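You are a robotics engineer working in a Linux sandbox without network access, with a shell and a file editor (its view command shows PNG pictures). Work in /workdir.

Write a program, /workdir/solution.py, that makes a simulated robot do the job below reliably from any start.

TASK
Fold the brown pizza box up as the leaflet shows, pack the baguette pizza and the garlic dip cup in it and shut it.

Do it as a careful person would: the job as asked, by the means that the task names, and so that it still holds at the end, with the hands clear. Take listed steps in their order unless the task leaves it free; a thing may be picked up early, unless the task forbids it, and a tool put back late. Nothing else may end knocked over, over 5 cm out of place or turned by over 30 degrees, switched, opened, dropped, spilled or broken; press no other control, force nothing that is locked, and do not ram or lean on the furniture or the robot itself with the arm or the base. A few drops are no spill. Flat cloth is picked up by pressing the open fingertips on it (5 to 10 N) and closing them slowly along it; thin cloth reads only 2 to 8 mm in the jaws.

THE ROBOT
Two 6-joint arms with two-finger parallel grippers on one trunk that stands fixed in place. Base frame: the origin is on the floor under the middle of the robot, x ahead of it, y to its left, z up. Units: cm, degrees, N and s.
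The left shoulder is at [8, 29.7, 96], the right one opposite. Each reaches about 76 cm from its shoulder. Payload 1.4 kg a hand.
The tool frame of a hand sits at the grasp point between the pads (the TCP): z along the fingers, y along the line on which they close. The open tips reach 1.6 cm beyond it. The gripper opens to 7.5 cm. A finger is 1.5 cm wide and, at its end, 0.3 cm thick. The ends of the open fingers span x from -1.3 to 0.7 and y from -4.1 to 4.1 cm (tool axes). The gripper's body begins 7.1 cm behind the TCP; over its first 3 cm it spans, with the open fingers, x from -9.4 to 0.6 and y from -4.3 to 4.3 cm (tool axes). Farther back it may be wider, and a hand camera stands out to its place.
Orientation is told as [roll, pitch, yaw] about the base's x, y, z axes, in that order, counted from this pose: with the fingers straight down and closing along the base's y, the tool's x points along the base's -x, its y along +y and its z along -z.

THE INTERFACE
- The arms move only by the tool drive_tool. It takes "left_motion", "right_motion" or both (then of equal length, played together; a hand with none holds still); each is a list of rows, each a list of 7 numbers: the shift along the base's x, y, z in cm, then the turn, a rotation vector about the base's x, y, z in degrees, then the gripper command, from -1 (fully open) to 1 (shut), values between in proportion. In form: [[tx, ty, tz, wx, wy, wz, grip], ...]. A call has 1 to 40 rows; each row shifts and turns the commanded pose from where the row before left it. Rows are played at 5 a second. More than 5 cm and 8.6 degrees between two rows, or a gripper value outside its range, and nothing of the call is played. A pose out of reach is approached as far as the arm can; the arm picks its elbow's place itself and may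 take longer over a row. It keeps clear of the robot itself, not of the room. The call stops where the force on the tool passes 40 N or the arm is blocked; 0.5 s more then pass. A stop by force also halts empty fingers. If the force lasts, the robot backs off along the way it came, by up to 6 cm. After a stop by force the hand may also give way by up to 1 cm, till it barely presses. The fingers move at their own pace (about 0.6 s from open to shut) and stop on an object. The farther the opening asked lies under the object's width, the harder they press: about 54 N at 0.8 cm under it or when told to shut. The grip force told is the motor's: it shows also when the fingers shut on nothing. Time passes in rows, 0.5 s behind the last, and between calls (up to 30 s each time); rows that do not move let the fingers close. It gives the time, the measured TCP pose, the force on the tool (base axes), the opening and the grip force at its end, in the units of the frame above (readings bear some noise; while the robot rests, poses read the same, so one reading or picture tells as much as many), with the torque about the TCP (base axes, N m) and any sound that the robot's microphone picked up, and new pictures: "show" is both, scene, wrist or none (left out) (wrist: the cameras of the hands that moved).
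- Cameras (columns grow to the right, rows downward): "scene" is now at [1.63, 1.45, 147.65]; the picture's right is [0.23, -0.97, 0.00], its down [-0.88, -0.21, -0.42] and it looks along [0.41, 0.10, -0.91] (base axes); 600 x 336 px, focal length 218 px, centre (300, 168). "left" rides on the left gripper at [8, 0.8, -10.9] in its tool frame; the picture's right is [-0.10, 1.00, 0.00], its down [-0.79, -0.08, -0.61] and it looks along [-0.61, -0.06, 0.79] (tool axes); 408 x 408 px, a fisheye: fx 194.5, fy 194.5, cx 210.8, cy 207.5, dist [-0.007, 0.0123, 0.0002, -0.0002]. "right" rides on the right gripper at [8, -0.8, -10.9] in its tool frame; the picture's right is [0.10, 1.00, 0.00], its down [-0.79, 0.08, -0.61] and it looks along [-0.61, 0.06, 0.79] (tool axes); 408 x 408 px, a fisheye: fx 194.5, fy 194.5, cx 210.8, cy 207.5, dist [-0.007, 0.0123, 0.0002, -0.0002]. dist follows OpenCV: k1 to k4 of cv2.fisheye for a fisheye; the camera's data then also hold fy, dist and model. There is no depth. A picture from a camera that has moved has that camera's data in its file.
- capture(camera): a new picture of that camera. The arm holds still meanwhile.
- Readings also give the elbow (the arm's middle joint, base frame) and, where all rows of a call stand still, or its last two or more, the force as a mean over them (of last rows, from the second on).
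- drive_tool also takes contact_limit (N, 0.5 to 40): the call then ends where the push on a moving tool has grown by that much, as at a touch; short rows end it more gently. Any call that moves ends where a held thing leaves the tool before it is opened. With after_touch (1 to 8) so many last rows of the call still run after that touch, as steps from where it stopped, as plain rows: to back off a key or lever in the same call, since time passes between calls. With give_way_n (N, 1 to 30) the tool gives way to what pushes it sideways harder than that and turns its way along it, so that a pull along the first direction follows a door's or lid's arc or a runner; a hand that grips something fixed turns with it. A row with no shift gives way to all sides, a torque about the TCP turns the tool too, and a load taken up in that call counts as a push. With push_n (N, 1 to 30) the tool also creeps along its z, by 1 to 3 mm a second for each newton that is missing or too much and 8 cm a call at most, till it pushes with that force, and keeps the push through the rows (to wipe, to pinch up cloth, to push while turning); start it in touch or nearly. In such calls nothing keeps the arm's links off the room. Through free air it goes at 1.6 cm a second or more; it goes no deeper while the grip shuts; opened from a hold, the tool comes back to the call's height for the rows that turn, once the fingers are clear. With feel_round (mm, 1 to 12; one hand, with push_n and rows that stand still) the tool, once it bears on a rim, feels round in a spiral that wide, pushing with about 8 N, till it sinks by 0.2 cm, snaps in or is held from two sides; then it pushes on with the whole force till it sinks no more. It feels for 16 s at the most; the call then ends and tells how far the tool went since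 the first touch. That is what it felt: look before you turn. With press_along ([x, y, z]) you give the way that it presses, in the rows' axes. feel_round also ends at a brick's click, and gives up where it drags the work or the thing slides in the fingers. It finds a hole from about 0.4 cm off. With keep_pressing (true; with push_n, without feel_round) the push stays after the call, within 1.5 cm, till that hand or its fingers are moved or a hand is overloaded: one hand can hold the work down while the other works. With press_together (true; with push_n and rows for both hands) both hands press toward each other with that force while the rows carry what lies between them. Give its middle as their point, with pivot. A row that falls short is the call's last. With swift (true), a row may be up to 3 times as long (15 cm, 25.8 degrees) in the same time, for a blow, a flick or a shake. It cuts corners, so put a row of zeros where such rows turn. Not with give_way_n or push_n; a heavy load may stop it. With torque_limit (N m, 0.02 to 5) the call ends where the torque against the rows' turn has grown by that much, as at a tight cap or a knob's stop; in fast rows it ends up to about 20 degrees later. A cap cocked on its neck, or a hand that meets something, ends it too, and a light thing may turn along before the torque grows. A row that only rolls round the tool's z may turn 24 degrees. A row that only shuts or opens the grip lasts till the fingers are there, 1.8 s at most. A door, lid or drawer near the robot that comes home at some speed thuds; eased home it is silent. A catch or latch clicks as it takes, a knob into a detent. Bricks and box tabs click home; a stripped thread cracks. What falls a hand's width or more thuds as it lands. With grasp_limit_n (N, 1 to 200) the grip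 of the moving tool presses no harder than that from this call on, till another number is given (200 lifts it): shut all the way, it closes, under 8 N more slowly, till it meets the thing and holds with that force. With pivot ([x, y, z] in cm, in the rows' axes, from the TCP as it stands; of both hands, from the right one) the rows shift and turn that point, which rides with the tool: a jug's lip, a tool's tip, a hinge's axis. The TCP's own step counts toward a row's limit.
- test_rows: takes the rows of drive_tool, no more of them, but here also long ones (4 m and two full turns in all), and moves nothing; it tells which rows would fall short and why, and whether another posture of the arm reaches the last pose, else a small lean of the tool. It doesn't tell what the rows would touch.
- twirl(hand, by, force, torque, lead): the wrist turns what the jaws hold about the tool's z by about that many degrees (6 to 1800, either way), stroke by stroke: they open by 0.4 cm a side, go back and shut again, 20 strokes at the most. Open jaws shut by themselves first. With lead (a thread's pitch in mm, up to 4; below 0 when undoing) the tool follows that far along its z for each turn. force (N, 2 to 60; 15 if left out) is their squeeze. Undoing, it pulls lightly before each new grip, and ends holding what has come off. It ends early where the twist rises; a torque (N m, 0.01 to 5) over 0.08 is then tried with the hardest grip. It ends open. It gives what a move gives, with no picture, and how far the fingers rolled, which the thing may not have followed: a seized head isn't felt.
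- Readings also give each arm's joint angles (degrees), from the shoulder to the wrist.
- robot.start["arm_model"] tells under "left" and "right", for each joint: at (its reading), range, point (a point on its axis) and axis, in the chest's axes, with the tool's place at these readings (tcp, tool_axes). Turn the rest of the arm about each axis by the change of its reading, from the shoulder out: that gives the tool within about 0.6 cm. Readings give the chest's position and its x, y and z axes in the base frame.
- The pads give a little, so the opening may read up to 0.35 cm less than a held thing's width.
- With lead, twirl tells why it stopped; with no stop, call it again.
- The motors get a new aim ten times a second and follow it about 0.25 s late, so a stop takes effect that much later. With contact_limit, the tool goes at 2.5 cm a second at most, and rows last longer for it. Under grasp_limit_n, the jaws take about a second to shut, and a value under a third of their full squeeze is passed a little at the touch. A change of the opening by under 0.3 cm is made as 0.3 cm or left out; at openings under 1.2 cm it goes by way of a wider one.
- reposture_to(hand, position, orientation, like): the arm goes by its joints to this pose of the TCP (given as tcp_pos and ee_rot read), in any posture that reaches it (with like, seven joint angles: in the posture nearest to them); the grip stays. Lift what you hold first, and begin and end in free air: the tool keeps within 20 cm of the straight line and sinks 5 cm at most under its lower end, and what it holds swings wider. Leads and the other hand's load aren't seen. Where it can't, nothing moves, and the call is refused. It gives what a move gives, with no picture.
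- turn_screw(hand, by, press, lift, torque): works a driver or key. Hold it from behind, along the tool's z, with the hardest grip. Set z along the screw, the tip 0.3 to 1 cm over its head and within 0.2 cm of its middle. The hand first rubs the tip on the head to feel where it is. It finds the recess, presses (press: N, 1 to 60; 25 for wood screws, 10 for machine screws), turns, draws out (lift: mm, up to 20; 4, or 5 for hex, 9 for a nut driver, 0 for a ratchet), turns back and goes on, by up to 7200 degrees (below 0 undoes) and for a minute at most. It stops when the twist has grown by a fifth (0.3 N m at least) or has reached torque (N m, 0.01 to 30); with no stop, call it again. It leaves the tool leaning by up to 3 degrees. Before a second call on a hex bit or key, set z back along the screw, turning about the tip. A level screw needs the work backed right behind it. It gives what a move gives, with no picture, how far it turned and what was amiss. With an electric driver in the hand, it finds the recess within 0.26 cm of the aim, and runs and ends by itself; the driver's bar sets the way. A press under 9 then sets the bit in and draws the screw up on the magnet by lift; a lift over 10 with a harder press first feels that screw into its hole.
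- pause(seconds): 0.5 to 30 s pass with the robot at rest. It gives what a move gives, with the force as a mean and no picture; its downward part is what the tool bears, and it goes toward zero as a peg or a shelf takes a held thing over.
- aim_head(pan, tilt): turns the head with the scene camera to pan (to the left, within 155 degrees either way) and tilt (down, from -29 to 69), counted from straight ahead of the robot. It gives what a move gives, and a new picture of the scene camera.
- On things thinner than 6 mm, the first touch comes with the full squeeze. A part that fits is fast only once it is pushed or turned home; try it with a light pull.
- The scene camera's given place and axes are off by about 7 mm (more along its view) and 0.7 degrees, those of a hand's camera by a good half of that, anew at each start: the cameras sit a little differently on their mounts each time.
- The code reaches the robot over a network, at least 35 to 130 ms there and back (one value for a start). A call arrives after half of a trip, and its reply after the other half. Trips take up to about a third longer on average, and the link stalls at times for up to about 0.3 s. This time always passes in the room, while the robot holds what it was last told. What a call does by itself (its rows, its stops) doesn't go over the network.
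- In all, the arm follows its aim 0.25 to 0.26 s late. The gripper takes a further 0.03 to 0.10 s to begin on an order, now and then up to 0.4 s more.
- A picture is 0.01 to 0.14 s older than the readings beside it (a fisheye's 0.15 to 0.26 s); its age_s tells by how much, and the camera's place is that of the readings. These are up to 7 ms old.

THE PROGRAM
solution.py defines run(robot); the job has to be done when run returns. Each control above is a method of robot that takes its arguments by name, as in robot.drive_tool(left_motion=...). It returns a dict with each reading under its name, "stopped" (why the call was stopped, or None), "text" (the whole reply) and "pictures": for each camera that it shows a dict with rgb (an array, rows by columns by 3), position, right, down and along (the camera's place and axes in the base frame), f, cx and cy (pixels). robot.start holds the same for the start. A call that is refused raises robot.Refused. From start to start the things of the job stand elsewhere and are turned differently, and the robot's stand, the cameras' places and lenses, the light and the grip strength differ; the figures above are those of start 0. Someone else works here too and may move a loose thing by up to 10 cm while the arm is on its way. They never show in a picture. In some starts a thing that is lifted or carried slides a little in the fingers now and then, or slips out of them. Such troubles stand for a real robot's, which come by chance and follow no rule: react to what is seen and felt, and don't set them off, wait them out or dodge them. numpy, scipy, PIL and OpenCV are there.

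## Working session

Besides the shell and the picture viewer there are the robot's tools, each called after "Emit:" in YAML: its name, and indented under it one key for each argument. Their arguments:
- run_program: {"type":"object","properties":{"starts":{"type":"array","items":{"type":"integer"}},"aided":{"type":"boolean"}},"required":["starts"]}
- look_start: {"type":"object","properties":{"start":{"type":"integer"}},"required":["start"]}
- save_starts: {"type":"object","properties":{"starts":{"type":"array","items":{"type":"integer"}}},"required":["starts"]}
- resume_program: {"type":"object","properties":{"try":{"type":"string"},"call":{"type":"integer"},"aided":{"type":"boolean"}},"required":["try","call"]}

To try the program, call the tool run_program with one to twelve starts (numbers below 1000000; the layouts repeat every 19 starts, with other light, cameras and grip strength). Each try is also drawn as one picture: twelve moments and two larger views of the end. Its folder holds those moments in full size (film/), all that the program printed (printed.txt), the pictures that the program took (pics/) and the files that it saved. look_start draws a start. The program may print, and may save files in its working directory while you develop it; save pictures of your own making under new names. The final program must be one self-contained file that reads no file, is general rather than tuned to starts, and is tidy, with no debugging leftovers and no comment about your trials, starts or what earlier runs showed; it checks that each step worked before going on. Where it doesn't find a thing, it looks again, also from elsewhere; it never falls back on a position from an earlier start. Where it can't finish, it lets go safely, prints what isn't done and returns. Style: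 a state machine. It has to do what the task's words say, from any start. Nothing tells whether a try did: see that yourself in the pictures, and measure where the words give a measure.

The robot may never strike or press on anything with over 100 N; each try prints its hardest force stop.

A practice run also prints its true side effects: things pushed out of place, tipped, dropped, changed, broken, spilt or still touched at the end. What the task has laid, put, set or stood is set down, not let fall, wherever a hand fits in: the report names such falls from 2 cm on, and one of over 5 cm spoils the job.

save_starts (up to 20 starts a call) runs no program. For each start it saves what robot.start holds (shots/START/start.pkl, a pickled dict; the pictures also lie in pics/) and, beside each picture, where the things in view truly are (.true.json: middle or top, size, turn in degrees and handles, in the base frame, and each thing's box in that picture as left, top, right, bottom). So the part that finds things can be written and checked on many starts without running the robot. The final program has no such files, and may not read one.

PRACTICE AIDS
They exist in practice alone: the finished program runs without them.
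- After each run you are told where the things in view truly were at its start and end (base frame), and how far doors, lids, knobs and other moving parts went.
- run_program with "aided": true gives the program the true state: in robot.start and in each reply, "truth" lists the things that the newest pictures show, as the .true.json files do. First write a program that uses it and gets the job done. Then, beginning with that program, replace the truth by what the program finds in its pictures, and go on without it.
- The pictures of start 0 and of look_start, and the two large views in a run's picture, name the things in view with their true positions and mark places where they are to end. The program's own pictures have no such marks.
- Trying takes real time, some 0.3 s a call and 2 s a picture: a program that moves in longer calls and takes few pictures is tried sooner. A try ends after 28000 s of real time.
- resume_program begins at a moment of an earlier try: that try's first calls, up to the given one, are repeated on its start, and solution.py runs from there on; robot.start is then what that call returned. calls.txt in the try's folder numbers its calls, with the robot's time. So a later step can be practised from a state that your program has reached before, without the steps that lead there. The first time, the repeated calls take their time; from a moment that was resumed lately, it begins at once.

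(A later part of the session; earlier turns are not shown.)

```bash
cd /workdir && cat src/n_folder.py
```

```text
# ---------------------------------------------------------------- the steps of the folding

ROLLS = (0, -15, 15, -28, 28)


class Folder(Worker):
    """Plans and carries out each kind of fold."""

    def __init__(self, robot):
        super().__init__(robot)
        self.misses = Counter()  # strokes that left their flap as it was
        self.front_raised = False

    def bend_of(self, name):
        return sum(self.scene.angles[panel] for panel in FLAPS[name].panels)

    def plan_stroke(self, name, goal, least):
        flap, bend = FLAPS[name], self.bend_of(name)
        needed = .6 if bend > 65 and goal < 100 else 1
        rolls = ROLLS[:1] if bend < 7.5 and len(flap.panels) == 1 else ROLLS  # only a level tip catches a flat edge
        strokes = [(Stroke(self.scene.box, flap, bend, goal, along, roll, flip, needed * effort),
                    3 * (1 - effort) + abs(roll) / 70 + abs(along) / 25)
                   for flip in (1, -1) for roll in rolls
                   for along in (0, -flap.spread, flap.spread) for effort in (1, .92)]
        options = [Option(hand, stroke, cost + self.mover.way(hand, stroke.hover().pose) / 150
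                          + .4 * self.misses[name, hand, stroke.choices[:3]])
                   for stroke, cost in strokes if self.scene.within_edges(stroke.tip) > 2.2 + 3 * least
                   for hand in HANDS]
        moving = flap.panels + (EARS if name.startswith('side') else ())
        return self.mover.choose(options, self.scene.obstacles(moving), least=least)

    def stroke(self, name, goal):
        """One stroke towards the overbend `goal`; gives the bend that it aimed at."""
        flap, body = FLAPS[name], self.body
        option = self.planned(lambda least: self.plan_stroke(name, goal, least))
        if not self.approach(option):
            return 0
        hand, stroke = option.hand, Stroke(self.scene.box, flap, option.move.bend, goal, *option.move.choices)
        body.move(hand, stroke.hover(), stroke.landing()[0], speed=2.5)
        down = body.move(hand, *stroke.landing()[1:], speed=.6, wait=1)
        stroke.anchor(body.pose(hand), body.width(hand))
        if down and body.move(hand, *stroke.taking(), speed=.6, wait=4, grasp_limit_n=8):
            if stroke.bend < 30 and body.squeeze(hand) > 4:
                stroke.feel(body.pose(hand), body.width(hand))
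            body.move(hand, *stroke.bending(), speed=1.3, spin=3.5, wait=25 if stroke.end > 135 else 3,
                      grasp_limit_n=stroke.squeeze)
        body.move(hand, *stroke.leaving(), wait=1)
        self.sight.box_may_move(.3, 1)
        self.sight.expect(max(stroke.gain() / 2, 5), **{flap.panels[-1]: stroke.bend + .8 * stroke.gain()})
        if name.startswith('side') and stroke.end > 140:  # the floor has bent its ears back
            self.sight.expect(4.5, **dict.fromkeys(ears_of(name), EarSweep.SPLAYED))
        self.inspect(flap.panels[-1], hands=[hand])
        self.misses[name, hand, stroke.choices[:3]] += self.bend_of(name) < stroke.bend + .3 * stroke.gain()
        return stroke.end

    def crease(self, name, wanted, goal):
        """Strokes a flap until it stays bent by `wanted`; `goal` is the overbend that should do it."""
        for _ in range(14):
            self.inspect(FLAPS[name].panels[-1])
            before = self.bend_of(name)
            if before >= wanted:
                return
            if self.stroke(name, goal) >= goal and self.bend_of(name) > min(before + 2, wanted - 8):
                goal = min(goal + (wanted + 2 - self.bend_of(name)) / .58, 168)
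        raise Setback('the %s does not stay bent' % name)

    def straighten(self, side):
        """Brings a side upright again that the work on its ears has pushed out."""
        for least in (84, 81, 79):
            self.inspect(side)
            if self.bend_of(side) < least:
                self.stroke(side, 92)

    # The ears

    def plan_ear(self, ear, end, least):
        scene, hand = self.scene, 'left' if ear[0] == 'b' else 'right'
        side, (away, home) = 'side' + ear[-1], self.own_side(hand)
        out = (1 if ear[-1] == '+' else -1) * scene.box[:3, 0]
        axes = [(R, cost + .3 * (R[:, 2] @ away > -.1))
                for R, cost in free_axes([away, unit(away + out), out, home], (10, 20, 30))]
        room = scene.obstacles((ear, side)), scene.box_balls(set(PANELS) - {side}), least
        starts = [(sweep, cost, sweep.tipping()) for R, cost in axes for sweep in [EarSweep(scene, ear, 85, R, R)]]
        first = self.mover.choose([Option(hand, sweep, cost + 2 * tipping) for sweep, cost, tipping in starts
                                   if tipping < sweep.MOST_TIPPING], *room)
        if first is None:
            return None
        R0 = first.move.R0
        turns = [np.degrees(Rotation.from_matrix(R @ R0.T).magnitude()) for R, _ in axes]
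        whole = self.mover.choose([Option(hand, sweep, cost / 2 + by / 200 + sweep.touch(end)[3] / 3)
                                   for (R, cost), by in zip(axes, turns) if by < 110
                                   for sweep in [EarSweep(scene, ear, end, R0, R)]], *room)
        spots = [(0, v if hand == 'right' else -v, CARD) for v in (4, 7)]
        hold = whole and self.plan_hold(other(hand), spots, -20 * Z, swept(whole), least)
        return hold and (whole, hold)

    def sweep_ear(self, ear, wanted, end):
        scene, body, sight, side = self.scene, self.body, self.sight, 'side' + ear[-1]
        for _ in range(5):
            self.inspect(ear, side, within=3)
            if scene.angles[ear] >= wanted:
                return
            if scene.angles[side] < 72 and max(map(scene.angles.get, ears_of(side))) < 30:
                self.crease(side, 82, 150)
            elif scene.angles[side] < 72:
                self.straighten(side)
            hand, planned, _ = self.set_up(lambda least: self.plan_ear(ear, end, least))
            sweep = EarSweep(scene, ear, end, planned.R0, planned.R1)
            if body.move(hand, *sweep.starting(), speed=1.2):
                body.move(hand, *sweep.ending(), speed=1.2, wait=10)
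            body.move(hand, *sweep.leaving(), wait=1)
            sight.box_may_move(.3, 1.5)
            sight.may_bend(5, **{side: 1})
            sight.expect(28, **{ear: 58})
            self.let_go()
            self.inspect(ear, side, within=3)
            if scene.angles[ear] > 50:
                end = min(end + (wanted + 4 - scene.angles[ear]) / .58, 172)
        raise Setback('an ear does not stay in')

    # The front wall

    def plan_ridge(self, avoid, least, shift=0., force=30.):
        """A press of the left hand on the front wall's top that keeps off the spheres `avoid`."""
        u, v = self.scene.box[:3, :2].T
        options = [Option('left', RidgePress(self.scene.box, R, along, shift, force), 2 * cost + (1 + R[:, 0] @ v))
                   for along in (7, 5) for R, cost in free_axes([v, unit(v + u)], (10, 20, 30)) if R[:, 0] @ v < -.7]
        return self.mover.choose(options, np.vstack([self.scene.obstacles(FRONT), avoid]), least=least)

    def plan_roll(self, least):
        scene = self.scene
        for u in (-5, -3):
            options = [Option('right', Roll(scene, u, roll), abs(roll + 20) / 70) for roll in (0, -15, -22, -28)]
            roll = self.mover.choose(options, scene.obstacles(FRONT), least=least)
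            spots = [(u / 2, v, CARD) for v in (4, 7)]
            hold = roll and self.plan_hold('left', spots, -26 * Z - 4 * scene.box[:3, 1], swept(roll), least)
            if hold and self.plan_ridge(taken_by('right', roll.move.pinching()) + [0, 0, 0, 1.8], least):
                return roll, hold
        return None

    def roll_over(self):
        """Raises the front wall and turns the inner wall down; the right hand is left holding the two together."""
        body = self.body
        hand, roll, _ = self.set_up(self.plan_roll)
        roll.box, self.front_raised = self.scene.box, True
        body.move(hand, roll.hover(), roll.landing()[0])
        body.move(hand, *roll.landing()[1:], speed=.7, wait=2)
        body.move(hand, *roll.raising(), speed=1, spin=3, wait=1)
        over, stalls = roll.over, 0
        while over < 140 and stalls < 3:
            goals = [roll.turning(o, min(o / 10, 8) + 2.5 * stalls) for o in np.linspace(over, over + 22, 3)[1:]]
            body.move(hand, *goals, speed=.8, spin=3, wait=2, grasp_limit_n=20)
            over, before = roll.turned(body.pose(hand), body.width(hand)), over
            stalls += over < before + 5
        if over > 115:
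            self.pinch_wall(hand, roll)
        self.holding[hand] = roll
        self.mover.busy.add(hand)
        self.sight.box_may_move(.4, 1.5)
        if not .5 < body.width(hand) < 1.5:
            self.let_go([hand])
            raise Setback('the inner wall does not roll over')
        self.let_go(['left'])
        self.sight.expect(1.5, **Roll.PINCHED)

    def pinch_wall(self, hand, roll):
        """Shuts the jaws on the two walls: hard if the tabs scrape on the floor, then lightly so that they can sink."""
        body = self.body
        if body.width(hand) > 1.6:
            body.move(hand, roll.straddling(), speed=.6, spin=3, wait=4)
        for squeeze in (14, 22, 30, 36, 42):
            body.move(hand, roll.pinching(), speed=.4, spin=3, wait=6, grasp_limit_n=squeeze)
            if body.width(hand) < 1.15:
                break
        if body.squeeze(hand) > 17:
            body.move(hand, roll.pinching(opening=1.4), wait=3)
        body.move(hand, roll.pinching(8, Roll.HELD), wait=6, grasp_limit_n=14)

    def press_tabs(self):
        """Presses on the wall's top until both tabs have clicked into their slots."""
        for shift, force in ((0, 25), (0, 31), (.35, 31), (-.35, 31), (0, 34), (.7, 31), (-.7, 31)):
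            press = self.body.clicks < 2 and self.plan_ridge(NOTHING, -.5, shift, force)
            if press:
                with suppress(Setback):
                    if self.hold(press):
                        self.body.pause(1 if self.body.clicks > 1 else 6)
                self.let_go(['left'])
        if self.body.clicks < 2:
            raise Setback('the tabs do not click')

    def find_front(self):
        """Measures the front wall after it has been let go unlocked."""
        for name, spread in zip(FRONT, (6, 2, 9, 6, 6)):
            self.sight.may_bend(spread, **{name: 1})
        self.inspect('front', 'inner', within=4)

    # The back wall

    def with_floor_held(self, option, avoid, least):
        """A move of the left hand on the lid, with a hold of the right one on the tray's floor."""
        if option is None:
            return None
        spots = [(0, -2, CARD), (3, -2, CARD), (0, -4, CARD), (3, -4.5, CARD)]
        hold = self.plan_hold('right', spots, -20 * Z, np.vstack([avoid, swept(option)]), least, (20, 35, 45))
        return hold and (option, hold)

    def plan_lid(self, least):
        scene = self.scene
        obstacles = scene.obstacles(LID)
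        push = self.mover.choose([Option('left', LidPush(scene, 130, u, rolls, 1), cost + abs(u) / 20)
                                  for u in (0, 3, -3) for rolls, cost in LidPush.ROLLS], obstacles, least=least)
        move = push
        if push and scene.opened() < LidPush.LOWEST:
            lifts = [Option('left', LidLift(scene, top, roll, flip), abs(roll) / 100 + (80 - top) / 30)
                     for top in (80, 70, 60) for roll in ROLLS for flip in (1, -1)]
            move = self.mover.choose(lifts, obstacles, least=least)
        return move and self.with_floor_held(move, np.vstack([scene.lid_balls(100, 115, 132), swept(push)]), least)

    def lift_lid(self):
        """Bends the back wall and the lid up past upright; they then stay raised at a slant."""
        scene, body, sight = self.scene, self.body, self.sight
        for attempt in range(5):
            if scene.opened() > 38:
                break
            if scene.opened() < LidPush.LOWEST:
                self.crease('flap', 9 + 3 * attempt, 33 + 6 * attempt)  # only so that a fingertip gets under it
            hand, move, _ = self.set_up(self.plan_lid)
            move.box = scene.box
            if isinstance(move, LidLift):
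                body.move(hand, move.hover(), move.taking()[0])
                if body.move(hand, *move.taking()[1:], speed=.5, wait=1):
                    body.move(hand, Goal(width=0.), wait=6, grasp_limit_n=20)
                    body.move(hand, *move.lifting(), spin=5, wait=8)
                    body.move(hand, *move.lowering(), spin=5, wait=1)
                body.move(hand, *move.leaving())
                sight.expect(3, back=14, lid=5)
            else:
                body.move(hand, *move.pushing(), spin=5, wait=40)
                body.move(hand, *move.leaving(55), speed=3, wait=1)
                sight.expect(5, back=40, lid=22)
            sight.box_may_move(.3, 1.5)
            sight.may_bend(8, back=1, lid=.2)
            sight.may_bend(3, flap=1)
            self.let_go()
            self.inspect('back', 'lid', within=3)
        if scene.opened() <= 38 or scene.angles['back'] < 23:
            raise Setback('the back wall does not stay up')

    # The wings and the flap

    def plan_fold(self, name, goal, least):
        scene, bend, side = self.scene, self.scene.angles[name], 1 if name[-1] == '+' else -1
        if name == 'flap':
            moves = [(FlapTurn(scene, goal, roll, flip, carry), abs(roll) / 100 + carry / 12)
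                     for roll in (*ROLLS, 38, -38) for flip in (1, -1) for carry in (0, 9, 18)]
        else:  # the wrist cannot roll all the way in one grip; for the second one, the hand faces the other way
            grips = ([(side, 105, slants) for slants in ((5, 5), (-18, 5), (-18, 20), (-26, 5))] if bend < 45 else
                     [(-side, goal, slants) for slants in ((22, 22), (22, 14), (35, 14), (10, 22))])
            moves = [(WingTurn(scene, name, flip, bend + lag, end, carry, slants, way_in),
                      lag / 50 + abs(carry) / 60 + np.ptp(slants) / 100)
                     for flip, end, slants in grips for lag in (0, 15, 30, 42) for carry in (0, 15, -15, 30)
                     for way_in in WingTurn.WAYS_IN]
        option = self.mover.choose([Option('left', *move) for move in moves], scene.obstacles(LID), least=least)
        return self.with_floor_held(option, scene.lid_balls(60, 90), least)

    def close_in(self, hand, move):
        """Takes the open jaws round a panel, and makes up for how far the arm comes to rest off its aim."""
        move.aim_at(self.scene)
        wanted = move.taking()[-1].pose
        arrived = self.body.move(hand, *move.taking(), speed=1.2, spin=4, wait=2)
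        for _ in range(2):
            miss = (wanted - self.body.pose(hand))[:3, 3]
            if arrived and .2 < np.linalg.norm(miss) < 1.5:
                move.box = frame(np.eye(3), miss) @ move.box
                arrived = self.body.move(hand, move.taking()[-1], wait=3)
        return arrived

    def fold_in(self, name, wanted, goal, seconds):
        """Bends a wing or the flap of the raised lid until it stays bent by `wanted`.

        An overbend to `goal` that is held for so many `seconds` should do it.
        """
        scene, body, sight = self.scene, self.body, self.sight
        for _ in range(6):
            self.inspect(name, 'back', 'lid')
            before, followed = scene.angles[name], False
            if before >= wanted:
                return
            hand, move, _ = self.set_up(lambda least: self.plan_fold(name, goal, least))
            if self.close_in(hand, move):
                body.move(hand, Goal(width=0.), wait=6, grasp_limit_n=36)
                if body.move(hand, *move.bending(), speed=1, spin=4, wait=5 * seconds):
                    followed = body.width(hand) < .5
                    body.move(hand, *move.easing(), speed=1, spin=5, wait=1)
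                body.move(hand, Goal(width=move.WIDE), wait=3)
            body.move(hand, *move.leaving(), speed=1.5, spin=5, wait=1)
            sight.box_may_move(.3, 1.5)
            sight.may_bend(4, back=1, lid=.2)
            sight.may_bend(7, flap=1)
            sight.expect(max((move.rest - before) / 2, 5), **{name: before + .8 * (move.rest - before)})
            self.let_go()
            self.inspect(name, 'back', 'lid')
            if followed and move.end >= goal and scene.angles[name] > wanted - 8:
                goal = min(goal + (wanted + 2 - scene.angles[name]) / .58, 160)
        raise Setback('the %s does not stay bent' % name)

    # Shutting

    def plan_shut(self, least):
        scene = self.scene
        for u in (3.5, -3.5):
            options = [Option('left', LidShut(scene, u, rolls, 1), cost) for rolls, cost in LidPush.ROLLS]
            shut = self.mover.choose(options, np.vstack([scene.food_balls(), scene.clutter]), least=least)
            if shut:
                avoid = np.vstack([scene.lid_balls(130, 145, 160), swept(shut)])
                hold = self.plan_hold('right', [(-2.2 * u, -8.8, 4.65)], -12 * Z, avoid, least, (40, 50, 58), FRONT)
                if hold:
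                    return shut, hold
        return None

    def shut_lid(self):
        """Leads the flap in and presses the lid home; it backs out if the hand on the front wall loses its hold."""
        body = self.body
        hand, shut, _ = self.set_up(self.plan_shut)
        self.reseat('right')
        shut.box, seat, gone = self.scene.box, body.pose('right'), []
        body.move(hand, *shut.pushing(), spin=5, wait=3)
        for goals in (shut.reaching(), shut.bending(), shut.entering()):
            gone += goals
            arrived = body.move(hand, *goals, speed=1, spin=4, wait=2, grasp_limit_n=12)
            if not arrived or apart(seat, body.pose('right'))[0] > 1.1:
                body.move(hand, *gone[::-1], speed=1, spin=4)
                break
        else:
            self.let_go()
            body.move(hand, *shut.closing(), speed=.6, spin=4, wait=45)
            body.move(hand, shut.pressing(0), shut.pressing(0, 1.5), speed=.4)
        body.move(hand, *shut.leaving(78), speed=3, wait=1)
        self.sight.expect(1, **shut.SPRUNG)  # the hands must get clear even if the lid has followed them up
        self.withdraw()
        self.sight.expect(1.2, **shut.HOME)

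    # Packing

    def spine_in_box(self, name):
        return Layout.spine(name, inverse(self.scene.box) @ self.scene.food[name])

    def inside(self, name):
        """Tells whether the food lies on the box's floor, clear of the walls."""
        return abs(self.spine_in_box(name) - [0, .2]).max() + FOOD[name].width / 2 < 8.3

    def berths(self, name):
        """Places in the box for a food, each with its cost. The baguette has most room aslant, off the middle."""
        if name == 'baguette':
            spots = [(*(side * np.clip(room, 0, 3) * [1 if yaw > 90 else -1, 1]), yaw, .8 * max(-room.min(), 0))
                     for yaw in (0, 22, 45, 68, 90, 112, 135, 158) for side in (1, -1)
                     for room in [4.4 - 4.9 * abs(np.array([cos(yaw), sin(yaw)]))]]
        else:
            taken = self.spine_in_box('baguette')
            spots = [(u, v, 0, max(7.8 - room, 0) / 3 + np.hypot(u, v) / 20)
                     for u in np.linspace(-4.3, 4.3, 5) for v in np.linspace(-4.3, 4.3, 5)
                     for room in [cdist([(u, v + .4)], taken).min()] if room > 6.1]
        return [(self.scene.box @ frame(turn(Z, yaw), [u, v + .4, CARD]), cost)
                for u, v, yaw, cost in sorted(spots, key=lambda spot: spot[3])]
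```

```bash
cd /workdir && cat src/p_job.py
```

```text
# ---------------------------------------------------------------- the job

# The box's x, y and yaw for which the arms best reach the tray and the lid
TRAY_STATION, LID_STATION = (40., 15., 2.), (42., 11., 5.)
STEPS = ('survey', 'make_room', 'raise_sides', 'fold_ears', 'roll_front', 'raise_back', 'fold_lid', 'pack', 'shut')
SIDE_RESTS = [{side: angle} for side in ('side+', 'side-') for angle in (20, 42, 64)]
FRONT_RESTS = [dict(zip(FRONT, angles)) for angles in ((52, 55, 42), (52, 53, 64), (90, 74, 106), (22, 22, 12))]
LID_RESTS = [dict(zip(LID, angles))
             for angles in ((10, 12), (34, 13), (43, 25), (45, 48), (58, 58), (82, 56), (88, 75), (40, 120))]
SHUT = 172.  # a lid that rests this far down has its flap behind the front wall
MOST_SETBACKS = 7  # in one step


class Job(Folder):
    """The state machine. Each state does what is still missing of its step, checks it, and names the next state."""

    def work(self, state=STEPS[0]):
        setbacks = Counter()
        while state != 'done':
            if state in STEPS:
                self.step = state
            try:
                state = getattr(self, state)()
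            except (Setback, self.body.robot.Refused) as trouble:
                print('%s: %s' % (self.step, trouble))
                setbacks[self.step] += 1
                if setbacks[self.step] > MOST_SETBACKS:
                    break
                state = 'recover'
        self.withdraw()
        if state == 'done':
            print('The box is folded, packed and shut.')
        else:
            print('Not done: ' + ', '.join(STEPS[STEPS.index(self.step):]))

    def find_box(self):
        """Clears the view and finds the box, whose loose folds may have sprung elsewhere, and the food."""
        self.withdraw()
        self.sight.box_may_move(1, 3)
        guesses = {'fold_ears': SIDE_RESTS, 'roll_front': FRONT_RESTS * self.front_raised, 'raise_back': LID_RESTS[:4],
                   'fold_lid': LID_RESTS[:4], 'pack': LID_RESTS,
                   'shut': [{**rest, 'flap': 66} for rest in LID_RESTS] + [LidShut.HOME]}.get(self.step, ())
        for pan, tilt in HEAD_VIEWS:
            self.body.aim_head(pan, tilt)
            shot = self.sight.shoot('scene')
            if self.sight.reconsider(shot, guesses):
                self.spot_food(shot)
                return shot
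        raise Setback('the box is not in sight')

    def recover(self):
        self.find_box()
        return self.step

    def survey(self):
        map_bench(self.sight, self.find_box())
        fallbacks = [(slanted(azimuth, slant), .2 + slant / 200) for azimuth in (-40, 0, 40) for slant in (20, 40)]
        for hand, v in zip(HANDS, (10, -2)):
            for azimuth, slant, yaw in ((0, 10, 0), (45, 25, 50), (-45, 25, -50), (180, 15, 0)):
                sights = [(slanted(azimuth, slant), 0), *fallbacks]
                if self.view([hand], place(self.scene.box, [0, v, 0]), 28, sights, (yaw - 25, yaw, yaw + 25)):
                    self.look(hand)
            self.mover.park(hand)
        for name in FOOD:
            if name not in self.scene.food:  # the map would take it for clutter
                self.search(name)
                self.withdraw()
        shot = self.look('scene')
        if shot is None:
            raise Setback('the box is not in sight')
        self.spot_food(shot)
        map_bench(self.sight, shot)
        return 'make_room'

    def make_room(self):
        if not self.slide_near(TRAY_STATION):
            raise Setback('there is no room to work in')
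        return 'raise_sides'

    def raise_sides(self):
        for name in ('side+', 'side-'):
            self.crease(name, 84.5, 152)
        return 'fold_ears'

    def fold_ears(self):
        for ear in EARS:
            self.sweep_ear(ear, *((70, 143) if ear[0] == 'f' else (76, 150)))
        for name in ('side+', 'side-'):
            self.straighten(name)
        for ear in EARS:  # one that was only wedged against the floor may have come free
            self.sight.may_bend(14, **{ear: 1})
        self.inspect(*EARS, within=3.5)
        if min(map(self.scene.angles.get, EARS)) < 64:
            raise Setback('an ear has sprung back')
        return 'roll_front'

    def roll_front(self):
        if self.front_raised:
            self.find_front()
        if self.scene.angles['front'] < Roll.RAISED:
            self.crease('inner', 13, 60)
        self.roll_over()
        self.press_tabs()
        self.withdraw()
        self.sight.lock(**Roll.LOCKED)
        return 'raise_back'

    def raise_back(self):
        if self.scene.opened() < LidPush.LOWEST:
            self.slide_near(LID_STATION)
        self.lift_lid()
        return 'fold_lid'

    def fold_lid(self):
        for name in ('wing+', 'wing-'):
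            self.fold_in(name, 84, 154, 7)
        self.fold_in('flap', 60, 122, 1)
        self.planned(self.plan_shut)  # the box is best moved while it is empty
        return 'pack'

    def pack(self):
        for _ in range(7):
            self.find_box()
            for name in FOOD:
                self.find_closely(name)
                if not self.inside(name):
                    self.scene.packed.discard(name)
                    self.bring(name, self.berths(name))
                    break
                self.scene.packed.add(name)
            else:
                return 'shut'
        raise Setback('the food does not lie well in the box')

    def shut(self):
        for _ in range(4):
            self.sight.may_bend(5, lid=1)
            self.inspect('lid', 'back', within=2)
            if self.scene.opened() >= SHUT:
                return 'done'
            self.shut_lid()
            self.find_box()
        raise Setback('the lid does not stay shut')


def run(robot):
    Job(robot).work()
```

```bash
cd /workdir && cat src/j_lid.py
```

```text
# ---------------------------------------------------------------- the lid

LID_LENGTH = 18.13


def lid_point(opened, along, off, kink=0.):
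    """A point of the lid as (v, z), with the back wall and lid bent by `opened` in all; `off` counts inwards.

    The crease between them takes a small part of the bend, or the `kink` that it has already.
    """
    back = min(opened - max(np.clip(opened / 5, 0, 14), kink), 90)
    hinge = np.array([9.55 + 4.32 * cos(back), CARD / 2 + 4.32 * sin(back)])
    return hinge + along * np.array([cos(opened), sin(opened)]) + off * np.array([-sin(opened), cos(opened)])


class FlapGrip:
    """The jaws round the lid's flap, with the fingertips 1 cm from its crease."""
    SLOT, FLATTEST = 2.2, 55.  # the loose opening, and the most that the hand can lean over the table

    def __init__(self, scene, end, roll, flip):
        self.end, self.roll, self.flip, self.flap = end, roll, flip, scene.angles['flap']
        self.aim_at(scene)

    def aim_at(self, scene):
        self.box, self.opened, self.kink = scene.box, scene.opened(), scene.angles['lid']

    def axes(self, opened, bend):
        return grip_axes(self.box[:3, 1], min(90 - bend - opened, self.FLATTEST), self.roll, self.flip)

    def goal(self, opened, bend, width=0., back_off=0.):
        R = self.axes(opened, bend)
        tip = place(self.box, [0, *lid_point(opened, LID_LENGTH + cos(bend), sin(bend), self.kink)])
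        return tip_goal(R, tip - back_off * R[:, 2], width=width)


class LidLift(FlapGrip):
    """Gets a fingertip under the flat lid's flap, pinches it and bends the lid up far enough to get behind it."""
    TAKEN = 8.  # the lid's angle at the pinch

    def scoop(self, under, lift=0., press=0.):
        """The lower fingertip on the table, `under` the flap's edge."""
        R, (v, _) = self.axes(0, 0), lid_point(self.opened, LID_LENGTH + 3.35 * cos(self.flap) - under, 0)
        lower = place(self.box, [0, v, .3 + lift])
        return Goal(frame(R, lower - self.flip * R[:, 1] * self.SLOT / 2 - TIP * R[:, 2]), self.SLOT, -press * Z, lower)

    def hover(self):
        return self.scoop(-2, 6)

    def taking(self):
        return [self.scoop(-1.4, .8), self.scoop(-1.4, press=2), self.scoop(1.1, press=2),
                self.goal(max(self.TAKEN, self.opened), self.flap, self.SLOT)]

    def rest(self):
        return .45 * (self.end - 25)

    def lifting(self):
        return [self.goal(opened, self.flap) for opened in np.linspace(self.TAKEN, self.end, 10)[1:]]

    def lowering(self):
        return [self.goal(opened, self.flap) for opened in np.linspace(self.end, self.rest(), 7)[1:]]

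    def leaving(self):
        return [self.goal(self.rest(), self.flap, 4.)] * 3 + [self.goal(self.rest(), self.flap, 4., 4)]

    def outline(self):
        return [self.hover(), self.taking()[2], *self.lifting()[::-4]]


class LidPush:
    """Shut fingers push the lid from behind, `u` off its middle; the hand's roll changes on the way."""
    ALONG, LOWEST = 13., 14.  # where it is pushed, and the least angle at which the fingers get behind it
    ROLLS = [((first, last), abs(first) / 120 + abs(last) / 70) for first in (-15, -28, -42) for last in (0, -12, -24)]

    def __init__(self, scene, end, u, rolls, flip):
        self.box, self.end, self.u, self.rolls, self.flip = scene.box, end, u, rolls, flip
        self.first = max(scene.opened() - max(scene.angles['lid'] - 14, 0) / 4, self.LOWEST)
        self.beyond = 5 + 4 * max(cos(self.first + scene.angles['flap']), 0)  # clear of the flap's edge

    def goal(self, opened, push=0., aside=0., lift=0.):
        lean = np.interp(opened, [20, 60, 100, 160], [55, 52, 42, 26])
        along, off = np.interp(opened, [60, 160], [15.3, self.ALONG]), np.interp(opened + lean, [70, 110], [2.6, .3])
        v, z = lid_point(opened, along, -off)
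        R = grip_axes(self.box[:3, 1], lean, np.interp(opened, [45, 120], self.rolls), self.flip)
        force = push * self.box[:3, :3] @ [0, -sin(opened), cos(opened)]
        return tip_goal(R, place(self.box, [self.u, v + aside, max(z, .6) + lift]), force)

    def hover(self):
        return self.goal(self.first, aside=self.beyond, lift=2)

    def pushing(self):
        steps = np.linspace(self.first, self.end, int((self.end - self.first) / 6) + 3)
        return [self.goal(self.first, aside=4)] + [self.goal(opened, 1.5) for opened in steps]

    def leaving(self, rest):
        return [self.goal(opened) for opened in np.linspace(self.end - 6, rest, 6)] + [self.goal(rest, aside=5)]

    def outline(self):
        return [self.pushing()[0], self.hover(), *[self.goal(opened) for opened in np.linspace(self.end, 60, 4)]]


class FlapTurn(FlapGrip):
    """Pinches the raised lid's flap and turns it in; a steep lid is drawn back by the angle `carry` meanwhile."""
    WIDE = 5.

    def __init__(self, scene, end, roll, flip, carry):
        super().__init__(scene, end, roll, flip)
        self.carry, self.rest = carry, max(sprung_from(end), self.flap)

    def hover(self):
        return self.goal(self.opened, self.flap, self.WIDE, 6)

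    def taking(self):
        return [self.hover(), self.goal(self.opened, self.flap, self.WIDE)]

    def bending(self):
        steps = np.linspace((self.opened, self.flap), (self.opened - self.carry, self.end), 9)
        return [self.goal(*angles) for angles in steps]

    def easing(self):
        steps = np.linspace((self.opened - self.carry, self.end), (self.opened, self.rest), 5)
        return [self.goal(*angles) for angles in steps]

    def leaving(self):
        return [self.goal(self.opened, self.rest, self.WIDE, back_off) for back_off in (0, 6)]

    def outline(self):
        return [self.hover(), *self.bending()[::4], self.leaving()[-1]]


class WingTurn:
    """Pinches a wing of the raised lid by its upper corner and rolls it in, from the angle `first` to `end`.

    The fingers point down the crease, but their edge keeps off it by `slants`, so that the inner one has room in
    the narrowing fold. The wrist may have its own room only if the lid is carried along by the angle `carry`.
    """
    CORNER, DEPTH, WIDE = 16.2, 2., 6.  # where along the lid the wing is taken, how deep, and with what opening
    WAYS_IN = ((7, 0), (1, 5))  # from over the lid's end or from beyond the wing's edge

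    def __init__(self, scene, wing, flip, first, end, carry, slants, way_in):
        self.side, self.flip, self.bend = 1 if wing[-1] == '+' else -1, flip, scene.angles[wing]
        self.first, self.end, self.carry, self.slants, self.way_in = first, end, carry, slants, np.array(way_in)
        self.rest = max(sprung_from(end) + 6, self.bend)
        self.radius = 1.3 if end < 120 else 1.6 + self.DEPTH * sin(slants[0])
        self.aim_at(scene)

    def aim_at(self, scene):
        self.box, self.opened, self.kink = scene.box, scene.opened(), scene.angles['lid']

    def goal(self, turned, carried=0., width=0., lag=0., off=(0, 0)):
        """The jaws' plane stands like a wing bent by `turned`; they are centred on one that is bent `lag` less."""
        slant = np.interp(turned, [max(self.first, 55), self.end], self.slants)
        slope = 0 if self.flip > 0 else 42  # the fingers have a straight edge and a sloping one
        edge = np.array([.6 * self.flip - self.DEPTH * sin(slope), 0, TIP - self.DEPTH * cos(slope)])
        ray, outside = (np.array([self.side * cos(angle), 0, sin(angle)]) for angle in (turned, turned - 90))
        z = -cos(slope + slant) * Y - sin(slope + slant) * ray
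        x = self.flip * (sin(slope + slant) * Y - cos(slope + slant) * ray)
        R, opened = np.array([x, cross(z, x), z]).T, self.opened + carried
        at = (self.radius + off[1]) * ray + 2.2 * sin(lag) * outside + off[0] * Y
        lid = frame(turn(X, opened), [self.side * 8.58, *lid_point(opened, self.CORNER, 0, self.kink + .35 * carried)])
        return Goal(self.box @ lid @ frame(R, at - R @ edge), width)

    def around(self, bend, out=0.):
        turned = max(bend, self.first)
        return self.goal(turned, 0, self.WIDE, turned - bend, out * self.way_in)

    def hover(self):
        return self.around(self.bend, 1)

    def taking(self):
        lag = self.first - self.bend  # jaws that close askew press the lid away from them
        return [self.hover(), self.around(self.bend), self.goal(self.first, 0, self.WIDE, lag / 2, (0, -lag / 70))]

    def bending(self):
        return [self.goal(*angles) for angles in np.linspace((self.first, 0), (self.end, self.carry), 9)]

    def easing(self):
        last = max(self.rest, self.first), 0
        return [self.goal(*angles) for angles in np.linspace((self.end, self.carry), last, 6)]

    def leaving(self):
        return [self.around(self.rest), self.around(self.rest, 1)]

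    def outline(self):
        return [*self.bending()[::-2], self.hover(), self.around(self.bend), *self.leaving()]


class LidShut(LidPush):
    """Pushes the lid until it is ajar. The rear fingertip then keeps it down, while the front one
    reaches over its edge, bends the flap in and leads it behind the front wall.
    """
    LOWEST, AJAR, ENTERED = 24., 160., 173.
    LED = -7.8  # the v at which the fingertip leads the flap down
    HOME, SPRUNG = {'back': 89, 'lid': 92, 'flap': 86}, {'back': 48, 'lid': 52}

    def __init__(self, scene, u, rolls, flip):
        super().__init__(scene, self.AJAR, u, rolls, flip)

    def straddle(self, opened, front, pull=0., press=1.5, lift=0.):
        """The rear fingertip on the lid and the front one at (v, z) = `front`."""
        rear = lid_point(opened, self.ALONG, -.3)
        span = front - rear
        R = grip_axes(self.box[:3, 1], atan(span[1], -span[0]), self.rolls[1], self.flip)
        middle, at = (place(self.box, [self.u, *point]) + lift * Z for point in (rear + span / 2, rear))
        return Goal(frame(R, middle - TIP * R[:, 2]), np.linalg.norm(span), pull * self.box[:3, 1] - press * Z, at)

    def reaching(self):
        along = [self.straddle(self.AJAR, lid_point(self.AJAR, self.ALONG + width, -.3 - .1 * width))
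                 for width in np.arange(.8, 7.3, .8)]
        return along + [self.straddle(self.AJAR, lid_point(self.AJAR, 20.15, depth)) for depth in (0, 1, 1.9)]

    def leading(self, opened):
        return np.array([self.LED, lid_point(opened, LID_LENGTH, 0)[1] - 2])

    def bending(self):
        first, last = lid_point(self.AJAR, 20.15, 1.9), self.leading(165)
        return [self.straddle(self.AJAR + 5 * t, first + t * (last - first), 2.5 * t) for t in np.linspace(0, 1, 7)[1:]]

    def entering(self):
        return [self.straddle(opened, self.leading(opened), 2.5) for opened in np.linspace(165, self.ENTERED, 5)[1:]]

    def pressing(self, press=10., lift=0.):
        return self.straddle(180, np.array([-9.9, 5.9]), 0, press, lift)

    def closing(self):
        return [self.straddle(174, np.array([-8.6, 5.3]), 1.5), self.straddle(175, np.array([-9.5, 5.8])),
                self.pressing(3), self.pressing()]

    def outline(self):
        return super().outline() + [self.reaching()[-1], self.entering()[-1], self.pressing()]
```

```bash
cd /workdir && cat src/d_sight.py
```

```text
# ---------------------------------------------------------------- pictures

def blur(image, sigma):
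    return cv2.GaussianBlur(image, (0, 0), sigma)


def sample(image, pixels, outside=0.):
    return map_coordinates(image, [pixels[..., 1], pixels[..., 0]], order=1, cval=outside)


class View:
    """A picture with its lens, and the maps in which card and edges are looked for."""

    def __init__(self, camera, picture):
        self.camera, self.lens = camera, picture
        axes = np.array([picture['right'], picture['down'], picture['along']]).T
        self.given = frame(Rotation.from_matrix(axes).as_matrix(), picture['position'])
        colour = np.log(blur(np.float32(picture['rgb']), .6) + 6)
        rows, columns = np.indices(colour.shape[:2])
        self.light = np.log(np.exp(colour).mean(-1))
        if camera == 'scene':
            grey, dark, self.inside = colour.reshape(-1, 3), np.median(self.light) - .6, rows >= 0
        else:
            grey = colour[335:395, 180:240].reshape(-1, 3)  # the gripper's housing
            dark, self.inside = np.median(grey.mean(1)) + .35, np.hypot(columns - 204, rows - 204) < 212
        self.tint = colour - colour[..., 1:2] - np.median(grey - grey[:, 1:2], 0)
        self.card = np.clip((self.tint[..., 0] - self.tint[..., 2] - .06) / .34, 0, 1)
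        self.clear = np.float32(self.inside & ((self.light > dark) | (self.card > .7)))
        self.glare = colour.max(-1) > np.log(248)
        self.busy = np.sqrt(blur(sum(g ** 2 for g in np.gradient(self.light)), 1.2))

    def project(self, camera, points):
        lens, seen = self.lens, place(inverse(camera), points)
        if 'dist' in lens:
            off = np.hypot(seen[..., 0], seen[..., 1]) + 1e-9
            angle = np.arctan2(off, seen[..., 2])
            scale = angle * np.polyval([*lens['dist'][::-1], 1], np.minimum(angle, 1.6) ** 2) / off
        else:
            scale = 1 / np.maximum(seen[..., 2], 1e-3)
        return seen[..., :2] * scale[..., None] * [lens['f'], lens.get('fy', lens['f'])] + [lens['cx'], lens['cy']]

    def fingertip(self, near):
        """The point of the dark finger that ends near this pixel, if it stands out."""
        corner = np.round(near).astype(int) - 18
        patch = cv2.resize(np.exp(self.light[corner[1]:corner[1] + 37, corner[0]:corner[0] + 37]), None, fx=4, fy=4)
        dark, bright = np.percentile(patch[-20:], 5), np.percentile(patch[:50], 20)
        if bright < 1.7 * dark:
            return None
        parts = cv2.connectedComponents(np.uint8(patch < (dark + bright) / 2))[1]
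        rows, columns = np.nonzero(parts == np.bincount(parts[-20:][parts[-20:] > 0]).argmax())
        if rows.min() < 4:
            return None
        return corner + (np.array([columns[rows < rows.min() + 8].mean(), rows.min()]) + .5) / 4 - .5


def behind(balls, eye, points, margin):
    """Tells which of the points the spheres hide from the eye."""
    rays, centres = points - eye, balls[:, :3] - eye
    depth = unit(rays) @ centres.T
    off = np.sqrt(np.maximum((centres ** 2).sum(1) - depth ** 2, 0))
    return ((depth > 3) & (depth < np.linalg.norm(rays, axis=1)[:, None] + 1) & (off < balls[:, 3] + margin)).any(1)


class Edges:
    """The edges of the folded box that an eye can see: against the background (`outer`), or raised rims over card."""
    _rim = [(k, *point, *outward) for k, panel in enumerate(PANELS.values())
            for point, outward in _along_rim(panel.outline, .5, .35)]
    PANEL = np.array(_rim)[:, 0].astype(int)
    POINT, OUTWARD = np.insert(np.array(_rim)[:, 1:3], 2, CARD / 2, 1), np.insert(np.array(_rim)[:, 3:], 2, 0, 1)
    CUT = panel_at(POINT + .15 * OUTWARD) < 0

    def __init__(self, frames, eye):
        """All in the box's frame; `frames` holds the panels' frames in their order."""
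        axes = frames[self.PANEL, :3, :3]
        middle = self.placed(frames, self.PANEL, self.POINT)
        outward, face = np.einsum('nij,nj->ni', axes, self.OUTWARD), axes[:, :, 2]
        ray = unit(middle - eye)
        aside = unit(np.cross(np.cross(face, outward), ray))
        aside *= np.where((aside * outward).sum(1) < 0, -1, 1)[:, None]
        hits = self._hits(frames, eye, middle + .1 * aside)
        hits[self.PANEL, np.arange(len(middle))] = np.inf
        seen = (1 - hits.min(0)) * np.linalg.norm(middle - eye, axis=1) < .35
        covered = [np.isfinite(self._hits(frames, eye, middle + step * aside)).any(0) for step in (.4, 1.)]
        outer, facing = ~covered[0] & ~covered[1], (ray * outward).sum(1) < 0
        keep = seen & (outer | covered[0] & self.CUT & (middle[:, 2] > .8) & (abs((ray * face).sum(1)) > .15))
        rise = np.sign((aside * face).sum(1)) * np.where(facing, np.where(outer, .08, 0), CARD / 2)
        self.panel, self.local, self.outer = self.PANEL[keep], (self.POINT + rise[:, None] * Z)[keep], outer[keep]
        self.along, self.aside = np.cross(face, outward)[keep], aside[keep]
        self.points = self.placed(frames, self.panel, self.local)

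    @staticmethod
    def placed(frames, panel, local):
        return np.einsum('nij,nj->ni', frames[panel, :3, :3], local) + frames[panel, :3, 3]

    @staticmethod
    def _hits(frames, eye, targets):
        """For each panel and target, the share of the way at which the ray meets that panel."""
        start = np.einsum('kji,kj->ki', frames[:, :3, :3], eye - frames[:, :3, 3])[:, None]
        rays = (targets - eye) @ frames[:, :3, :3]
        hits = np.full(rays.shape[:2], np.inf)
        for level in (.03, CARD - .03):
            share = (level - start[..., 2]) / (rays[..., 2] + 1e-9)
            met = (panel_at(start + share[..., None] * rays) == np.arange(len(frames))[:, None]) & (share > 0)
            hits = np.where(met, np.minimum(hits, share), hits)
        return hits


Shot = namedtuple('Shot', 'view read load width hiding')


class Sight:
    """A Kalman filter over the box's place, its folds and the errors of the arms and cameras, fed by pictures."""
    FOLDS = slice(4, 18)  # they follow the box's x, y, z and yaw
    OWN = {'left': slice(18, 43), 'right': slice(43, 68), 'scene': slice(68, 74)}
    FINGERTIP = np.array([.68, .19, TIP])  # as the camera sees it; y counts from the pad

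    def __init__(self, body, scene):
        self.body, self.scene = body, scene
        self.state = np.r_[44, 12, scene.table, 0, np.zeros(14), Arm.USUAL, Arm.USUAL, np.zeros(6)]
        self.doubt = np.diag(np.r_[30, 30, 2, 40, np.full(14, .3), Arm.SPREAD, Arm.SPREAD, .5, .5, .5, .5, .5, .9] ** 2)
        self.mounts = {hand: inverse(body.read_pose(hand)) @ View(hand, body.reading['pictures'][hand]).given
                       for hand in HANDS}
        self.postures = {hand: body.joints(hand) for hand in HANDS}
        self.locked = set()
        self._publish()

    def _publish(self):
        for name in self.scene.packed & set(self.scene.food):
            self.scene.food[name] = self._box(self.state) @ inverse(self.scene.box) @ self.scene.food[name]
        self.scene.box, self.scene.table = self._box(self.state), self.state[2]
        self.scene.angles = dict(zip(HINGES, self.state[self.FOLDS]))
        for hand in HANDS:
            self.body.arms[hand].errors = self.state[self.OWN[hand]]

    @staticmethod
    def _box(state):
        return frame(turn(Z, state[3]), state[:3])

    def _bent(self, folds):
        """A change of the state that bends the folds by these angles."""
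        change = np.zeros(len(self.state))
        change[self.FOLDS] = folds
        return change

    def _frames(self, state):
        return np.array([*panel_frames(dict(zip(HINGES, state[self.FOLDS]))).values()])

    def camera(self, shot, state=None):
        """Where the camera truly was."""
        name = shot.view.camera
        errors = (self.state if state is None else state)[self.OWN[name]]
        if name == 'scene':
            return shot.view.given @ nudge(errors)
        tool = self.body.arms[name].true_pose(shot.read, shot.load, errors)
        return tool @ self.mounts[name] @ nudge(errors[Arm.CAMERA])

    def shoot(self, camera):
        body = self.body
        view = View(camera, body.robot.capture(camera=camera)['pictures'][camera])
        arms = np.vstack([body.balls(hand) + [0, 0, 0, .2 if hand == camera else 1] for hand in HANDS])
        if camera == 'scene':
            return Shot(view, None, None, None, arms)
        return Shot(view, view.given @ inverse(self.mounts[camera]), body.load(camera), body.width(camera), arms)

    # What the robot's own work changes

    def box_may_move(self, shift, spin, to=None):
        if to is not None:
            self.state[[0, 1, 3]] = *to[:2, 3], atan(to[1, 0], to[0, 0])
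        self.doubt[[0, 1, 3], [0, 1, 3]] += np.square([shift, shift, spin])
        self._publish()

    def expect(self, spread, **angles):
        """These folds should now stand at these angles, each give or take `spread`."""
        for name, angle in angles.items():
            k = self.FOLDS.start + HINGES.index(name)
            self.state[k], self.doubt[k], self.doubt[:, k] = angle, 0, 0
            self.doubt[k, k] = spread ** 2
        self._publish()

    def lock(self, **angles):
        """These folds are held at these angles for good."""
        self.locked |= set(angles)
        self.expect(.3, **angles)

    def may_bend(self, spread, **shares):
        """These folds may have moved together, each by its share of `spread`."""
        way = self._bent([shares.get(name, 0) for name in HINGES])
        self.doubt += spread ** 2 * np.outer(way, way)

    def spread(self, *names):
        """The doubt that is left about the sum of these folds."""
        picked = [self.FOLDS.start + HINGES.index(name) for name in names]
        return np.sqrt(self.doubt[np.ix_(picked, picked)].sum())

    def telling(self, eye, name):
        """How well an eye at this place can read a fold's angle."""
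        way = self._bent(np.array(HINGES) == name)
        eye, marks = place(inverse(self.scene.box), eye), []
        for off in np.array([-1, 0, .7]) * min(self.spread(name), 15):
            frames = self._frames(self.state + off * way)
            edges = Edges(frames, eye)
            moves = Edges.placed(self._frames(self.state + (off + 1) * way), edges.panel, edges.local) - edges.points
            shifts = (moves * edges.aside).sum(1) / np.linalg.norm(edges.points - eye, axis=1)
            face_on = abs((unit(edges.points - eye) * frames[edges.panel, :3, 2]).sum(1))
            marks.append(np.linalg.norm(shifts * np.where(edges.outer, 1, .4) * np.minimum(face_on / .25, 1)))
        return min(marks)

    # Fitting the box to a picture

    def _edges(self, shot, state):
        """The edges in view, with their pixels and their outward normals in the picture."""
        view, box = shot.view, self._box(state)
        camera = inverse(box) @ self.camera(shot, state)
        edges = Edges(self._frames(state), camera[:3, 3])
        pixels = view.project(camera, edges.points)
        along = unit(view.project(camera, edges.points + .1 * edges.along) - pixels)
        normals = along[:, ::-1] * [1, -1]
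        normals *= np.sign(((view.project(camera, edges.points + .1 * edges.aside) - pixels) * normals).sum(1))[:, None]
        hiding = np.vstack([shot.hiding, self.scene.food_balls()])
        hidden = behind(hiding, place(box, camera[:3, 3]), place(box, edges.points), .15)
        keep = (sample(np.float32(view.inside), pixels) > .9) & ~hidden
        return edges.panel[keep], edges.local[keep], edges.outer[keep], pixels[keep], normals[keep]

    @staticmethod
    def _profile(view, outer, pixels, normals, steps):
        """How much of an edge there is at these steps along each normal, from 0 to about 1."""
        def at(image, shift):
            return sample(image, pixels[:, None] + normals[:, None] * (steps + shift)[:, None])
        step = .6 * (at(view.card, -1) - at(view.card, 1)) + .5 * (at(view.card, -3) - at(view.card, 3))
        ridge = np.tanh((at(view.busy, 0) - (at(view.busy, -5) + at(view.busy, 5)) / 2) / .06)
        return np.where(outer[:, None], step, ridge), np.minimum(at(view.clear, -3.5), at(view.clear, 3.5)) > .9

    def _agreement(self, shot, state, panels):
        panel, _, outer, pixels, normals = self._edges(shot, state)
        picked, steps = np.isin(panel, panels), np.arange(-1.5, 1.6, .75)
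        strength, clear = self._profile(shot.view, outer[picked], pixels[picked], normals[picked], steps)
        return ((strength.max(1, initial=0) - .35) * clear.all(1)).sum()

    def _scan(self, shot, state, doubt):
        """Tries the doubtful folds through their whole range; gives the state and the panels that were not made out."""
        unseen = []
        spreads, ways = np.linalg.eigh(doubt[self.FOLDS, self.FOLDS])
        doubtful = [(np.sqrt(s), w) for s, w in zip(spreads[::-1], ways.T[::-1]) if s > 3.5 ** 2]
        for spread, way in doubtful * (1 + (len(doubtful) > 1)):
            way = self._bent(way)
            panels = np.flatnonzero(abs(self._frames(state + way) - self._frames(state)).max((1, 2)) > .03)
            done = (state - self.state) @ way
            steps = np.arange(-3 * spread, 3 * spread, 1.5 if len(panels) > 3 else 2.5)
            trials = [(step, state + (step - done) * way) for step in steps]
            trials = [(step, trial) for step, trial in trials if trial[abs(way) > .3].min() > -25]
            scores = [self._agreement(shot, trial, panels) - (step / spread) ** 2 for step, trial in trials]
            unseen = [k for k in unseen if k not in panels]
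            if max(scores) > 2.5:
                state = trials[np.argmax(scores)][1]
            else:
                unseen += list(panels)
        return state, unseen

    def _tips(self, shot):
        """The fingertips in the tool's frame and in the picture."""
        if shot.view.camera == 'scene' or shot.width < OPEN - .2:
            return np.zeros((0, 3)), np.zeros((0, 2))
        mount = self.mounts[shot.view.camera]
        tips = [(self.FINGERTIP + Y * shot.width / 2) * [1, s, 1] for s in (-1, 1)]
        found = [(tip, shot.view.fingertip(shot.view.project(mount, tip))) for tip in tips]
        found = [pair for pair in found if pair[1] is not None]
        return np.reshape([tip for tip, _ in found], (-1, 3)), np.reshape([pixel for _, pixel in found], (-1, 2))

    def _refine(self, shot, state, doubt, skipped, rounds, widest):
        """Pulls the state to the nearest edges; gives it with its doubt and the count and share of edges that fit."""
        view, own = shot.view, self.OWN[shot.view.camera]
        tips, tip_pixels = self._tips(shot)
        free = np.r_[0:18, own.start:own.stop]
        for k in range(rounds):
            if k % 3 == 0:
                found = self._edges(shot, state)
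                panel, local, outer, _, normals = (a[~np.isin(found[0], skipped)] for a in found)

                def predict(x):
                    camera = inverse(self._box(x)) @ self.camera(shot, x)
                    pixels = view.project(camera, Edges.placed(self._frames(x), panel, local))
                    seen = tip_pixels
                    if len(tips):
                        seen = view.project(self.mounts[view.camera] @ nudge(x[own][Arm.CAMERA]), tips)
                    return pixels, np.r_[(pixels * normals).sum(1), seen.ravel()]
                base = predict(state)[1]
                slopes = np.zeros((len(base), len(state)))
                for column in free:
                    slopes[:, column] = (predict(state + .02 * np.eye(len(state))[column])[1] - base) / .02
                vague = 3 * np.sqrt(((slopes @ doubt) * slopes).sum(1))[:len(panel)]
            pixels, now = predict(state)
            reach = np.maximum(np.minimum(vague, widest) * .6 ** k, 2.5)
            steps = np.arange(-reach.max(initial=3) - 1, reach.max(initial=3) + 1.1, .25)
            strength, clear = self._profile(view, outer, pixels, normals, steps)
            strength *= clear & (abs(steps) < reach[:, None] + 1)
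            best = steps[np.argmax(strength * np.exp(-.3 * (steps / reach[:, None]) ** 2), 1)]
            peak = np.where(abs(steps - best[:, None]) < 2, strength, 0)
            top = peak.max(1, initial=0)
            share = np.maximum(peak - .75 * top[:, None], 0)
            misses = np.r_[share @ steps / (share.sum(1) + 1e-9), tip_pixels.ravel() - now[len(panel):]]
            trust = np.r_[(top > .35) * np.where(outer, 1 / 1.5 ** 2, 1 / 3 ** 2), np.full(tips.size // 3 * 2, 2.)]
            scale = np.r_[np.maximum(reach / 3, .8), np.full(tips.size // 3 * 2, max(8 * .6 ** k, 1.))]
            move = np.zeros(len(state))
            for _ in range(4):
                weights = trust / (1 + ((misses - slopes @ move) / scale) ** 2)
                after = np.linalg.inv(np.linalg.inv(doubt) + slopes.T @ (weights[:, None] * slopes))
                move = after @ (slopes.T @ (weights * misses) + np.linalg.solve(doubt, self.state - state))
            state = state + move
        fits = ((top > .35) & (abs(misses - slopes @ move)[:len(panel)] < 1.3))[outer]
        return state, (after + after.T) / 2, fits.sum(), fits.sum() / max(clear[outer][:, len(steps) // 2].sum(), 1)

    def _search(self, shot, span, spin):
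        """The state with the box where its shape best matches the card in the picture."""
        view, state, camera = shot.view, self.state.copy(), self.camera(shot)
        edges = Edges(self._frames(state), place(inverse(self._box(state)), camera[:3, 3]))
        around = (edges.points + 1.6 * edges.aside)[edges.outer][::3]
        points = np.vstack([(edges.points - 1.2 * edges.aside)[edges.outer][::3], self.scene.box_points()[::9], around])
        signs = np.r_[np.ones(len(points) - len(around)), -1.5 * np.ones(len(around))]
        image = blur((view.card - .5) * view.clear, 1)
        for reach, turns, pitch in ((span, spin, 1.5), (1.5, 4, .5)):
            shifts = np.mgrid[-reach:reach + .1:pitch, -reach:reach + .1:pitch, 0:1].reshape(3, -1).T + state[:3]
            yaws = state[3] + np.arange(-turns, turns + .1, 2.6 * pitch)
            scores = np.array([sample(image, view.project(camera, shifts[:, None] + points @ turn(Z, yaw).T)) @ signs
                               for yaw in yaws])
            best = np.unravel_index(scores.argmax(), scores.shape)
            state[:4] = *shifts[best[1]], yaws[best[0]]
        return state

    def _fit(self, shot, state, doubt, widest):
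        vague = np.sqrt(np.diag(doubt)[self.FOLDS]) > 3.5
        if vague.any():
            moved = abs(self._frames(state + self._bent(vague)) - self._frames(state))
            state = self._refine(shot, state, doubt, np.flatnonzero(moved.max((1, 2)) > 1e-6), 3, widest)[0]
        state, unseen = self._scan(shot, state, doubt)
        return self._refine(shot, state, doubt, unseen, 6, 7 if vague.any() else widest)

    def _forget_posture(self, shot):
        hand = shot.view.camera
        posture = joints_of(hand, shot.read)
        kept = np.exp(-np.linalg.norm(posture - self.postures[hand]) / 50 - .05)
        picked = np.arange(len(self.state))[self.OWN[hand]][Arm.PASSING]
        self.postures[hand] = posture
        self.state[picked] *= kept
        self.doubt[picked] *= kept
        self.doubt[:, picked] *= kept
        self.doubt[picked, picked] += (1 - kept ** 2) * Arm.SPREAD[Arm.PASSING] ** 2

    def reconsider(self, shot, guesses):
        """Looks for the box all over the bench, with its folds as they were or as in the guess that fits best."""
        state, doubt = self.state, self.doubt
        best = 0, state, doubt
        for guess in ({}, *guesses):
            self.state, self.doubt = state.copy(), doubt.copy()
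            self.expect(4, **guess)
            score = self.observe(shot, 27, 40) and self._agreement(shot, self.state, range(len(PANELS)))
            if score > 1.05 * best[0]:
                best = score, self.state, self.doubt
        score, self.state, self.doubt = best
        self._publish()
        return score > 0

    def observe(self, shot, span=12., spin=24.):
        """Updates the estimate from a picture; tells whether the box was made out in it."""
        if shot.view.camera in HANDS:
            self._forget_posture(shot)
        creeping = [abs(angle) > 5 and name not in self.locked for name, angle in self.scene.angles.items()]
        self.doubt[self.FOLDS, self.FOLDS] += np.diag(creeping) * .5 ** 2
        state, doubt, count, share = self._fit(shot, self.state, self.doubt, 14)
        if share < .75 and span:
            loose = self.doubt.copy()
            loose[[0, 1, 3], [0, 1, 3]] += 16, 16, 50
            again = self._fit(shot, self._search(shot, span, spin), loose, 14)
            if again[3] > share + .1 and again[2] > count:
                state, doubt, count, share = again
        if count < 20 or share < .55:
            return False
        self.state, self.doubt = state, doubt
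        self._publish()
        return True
```

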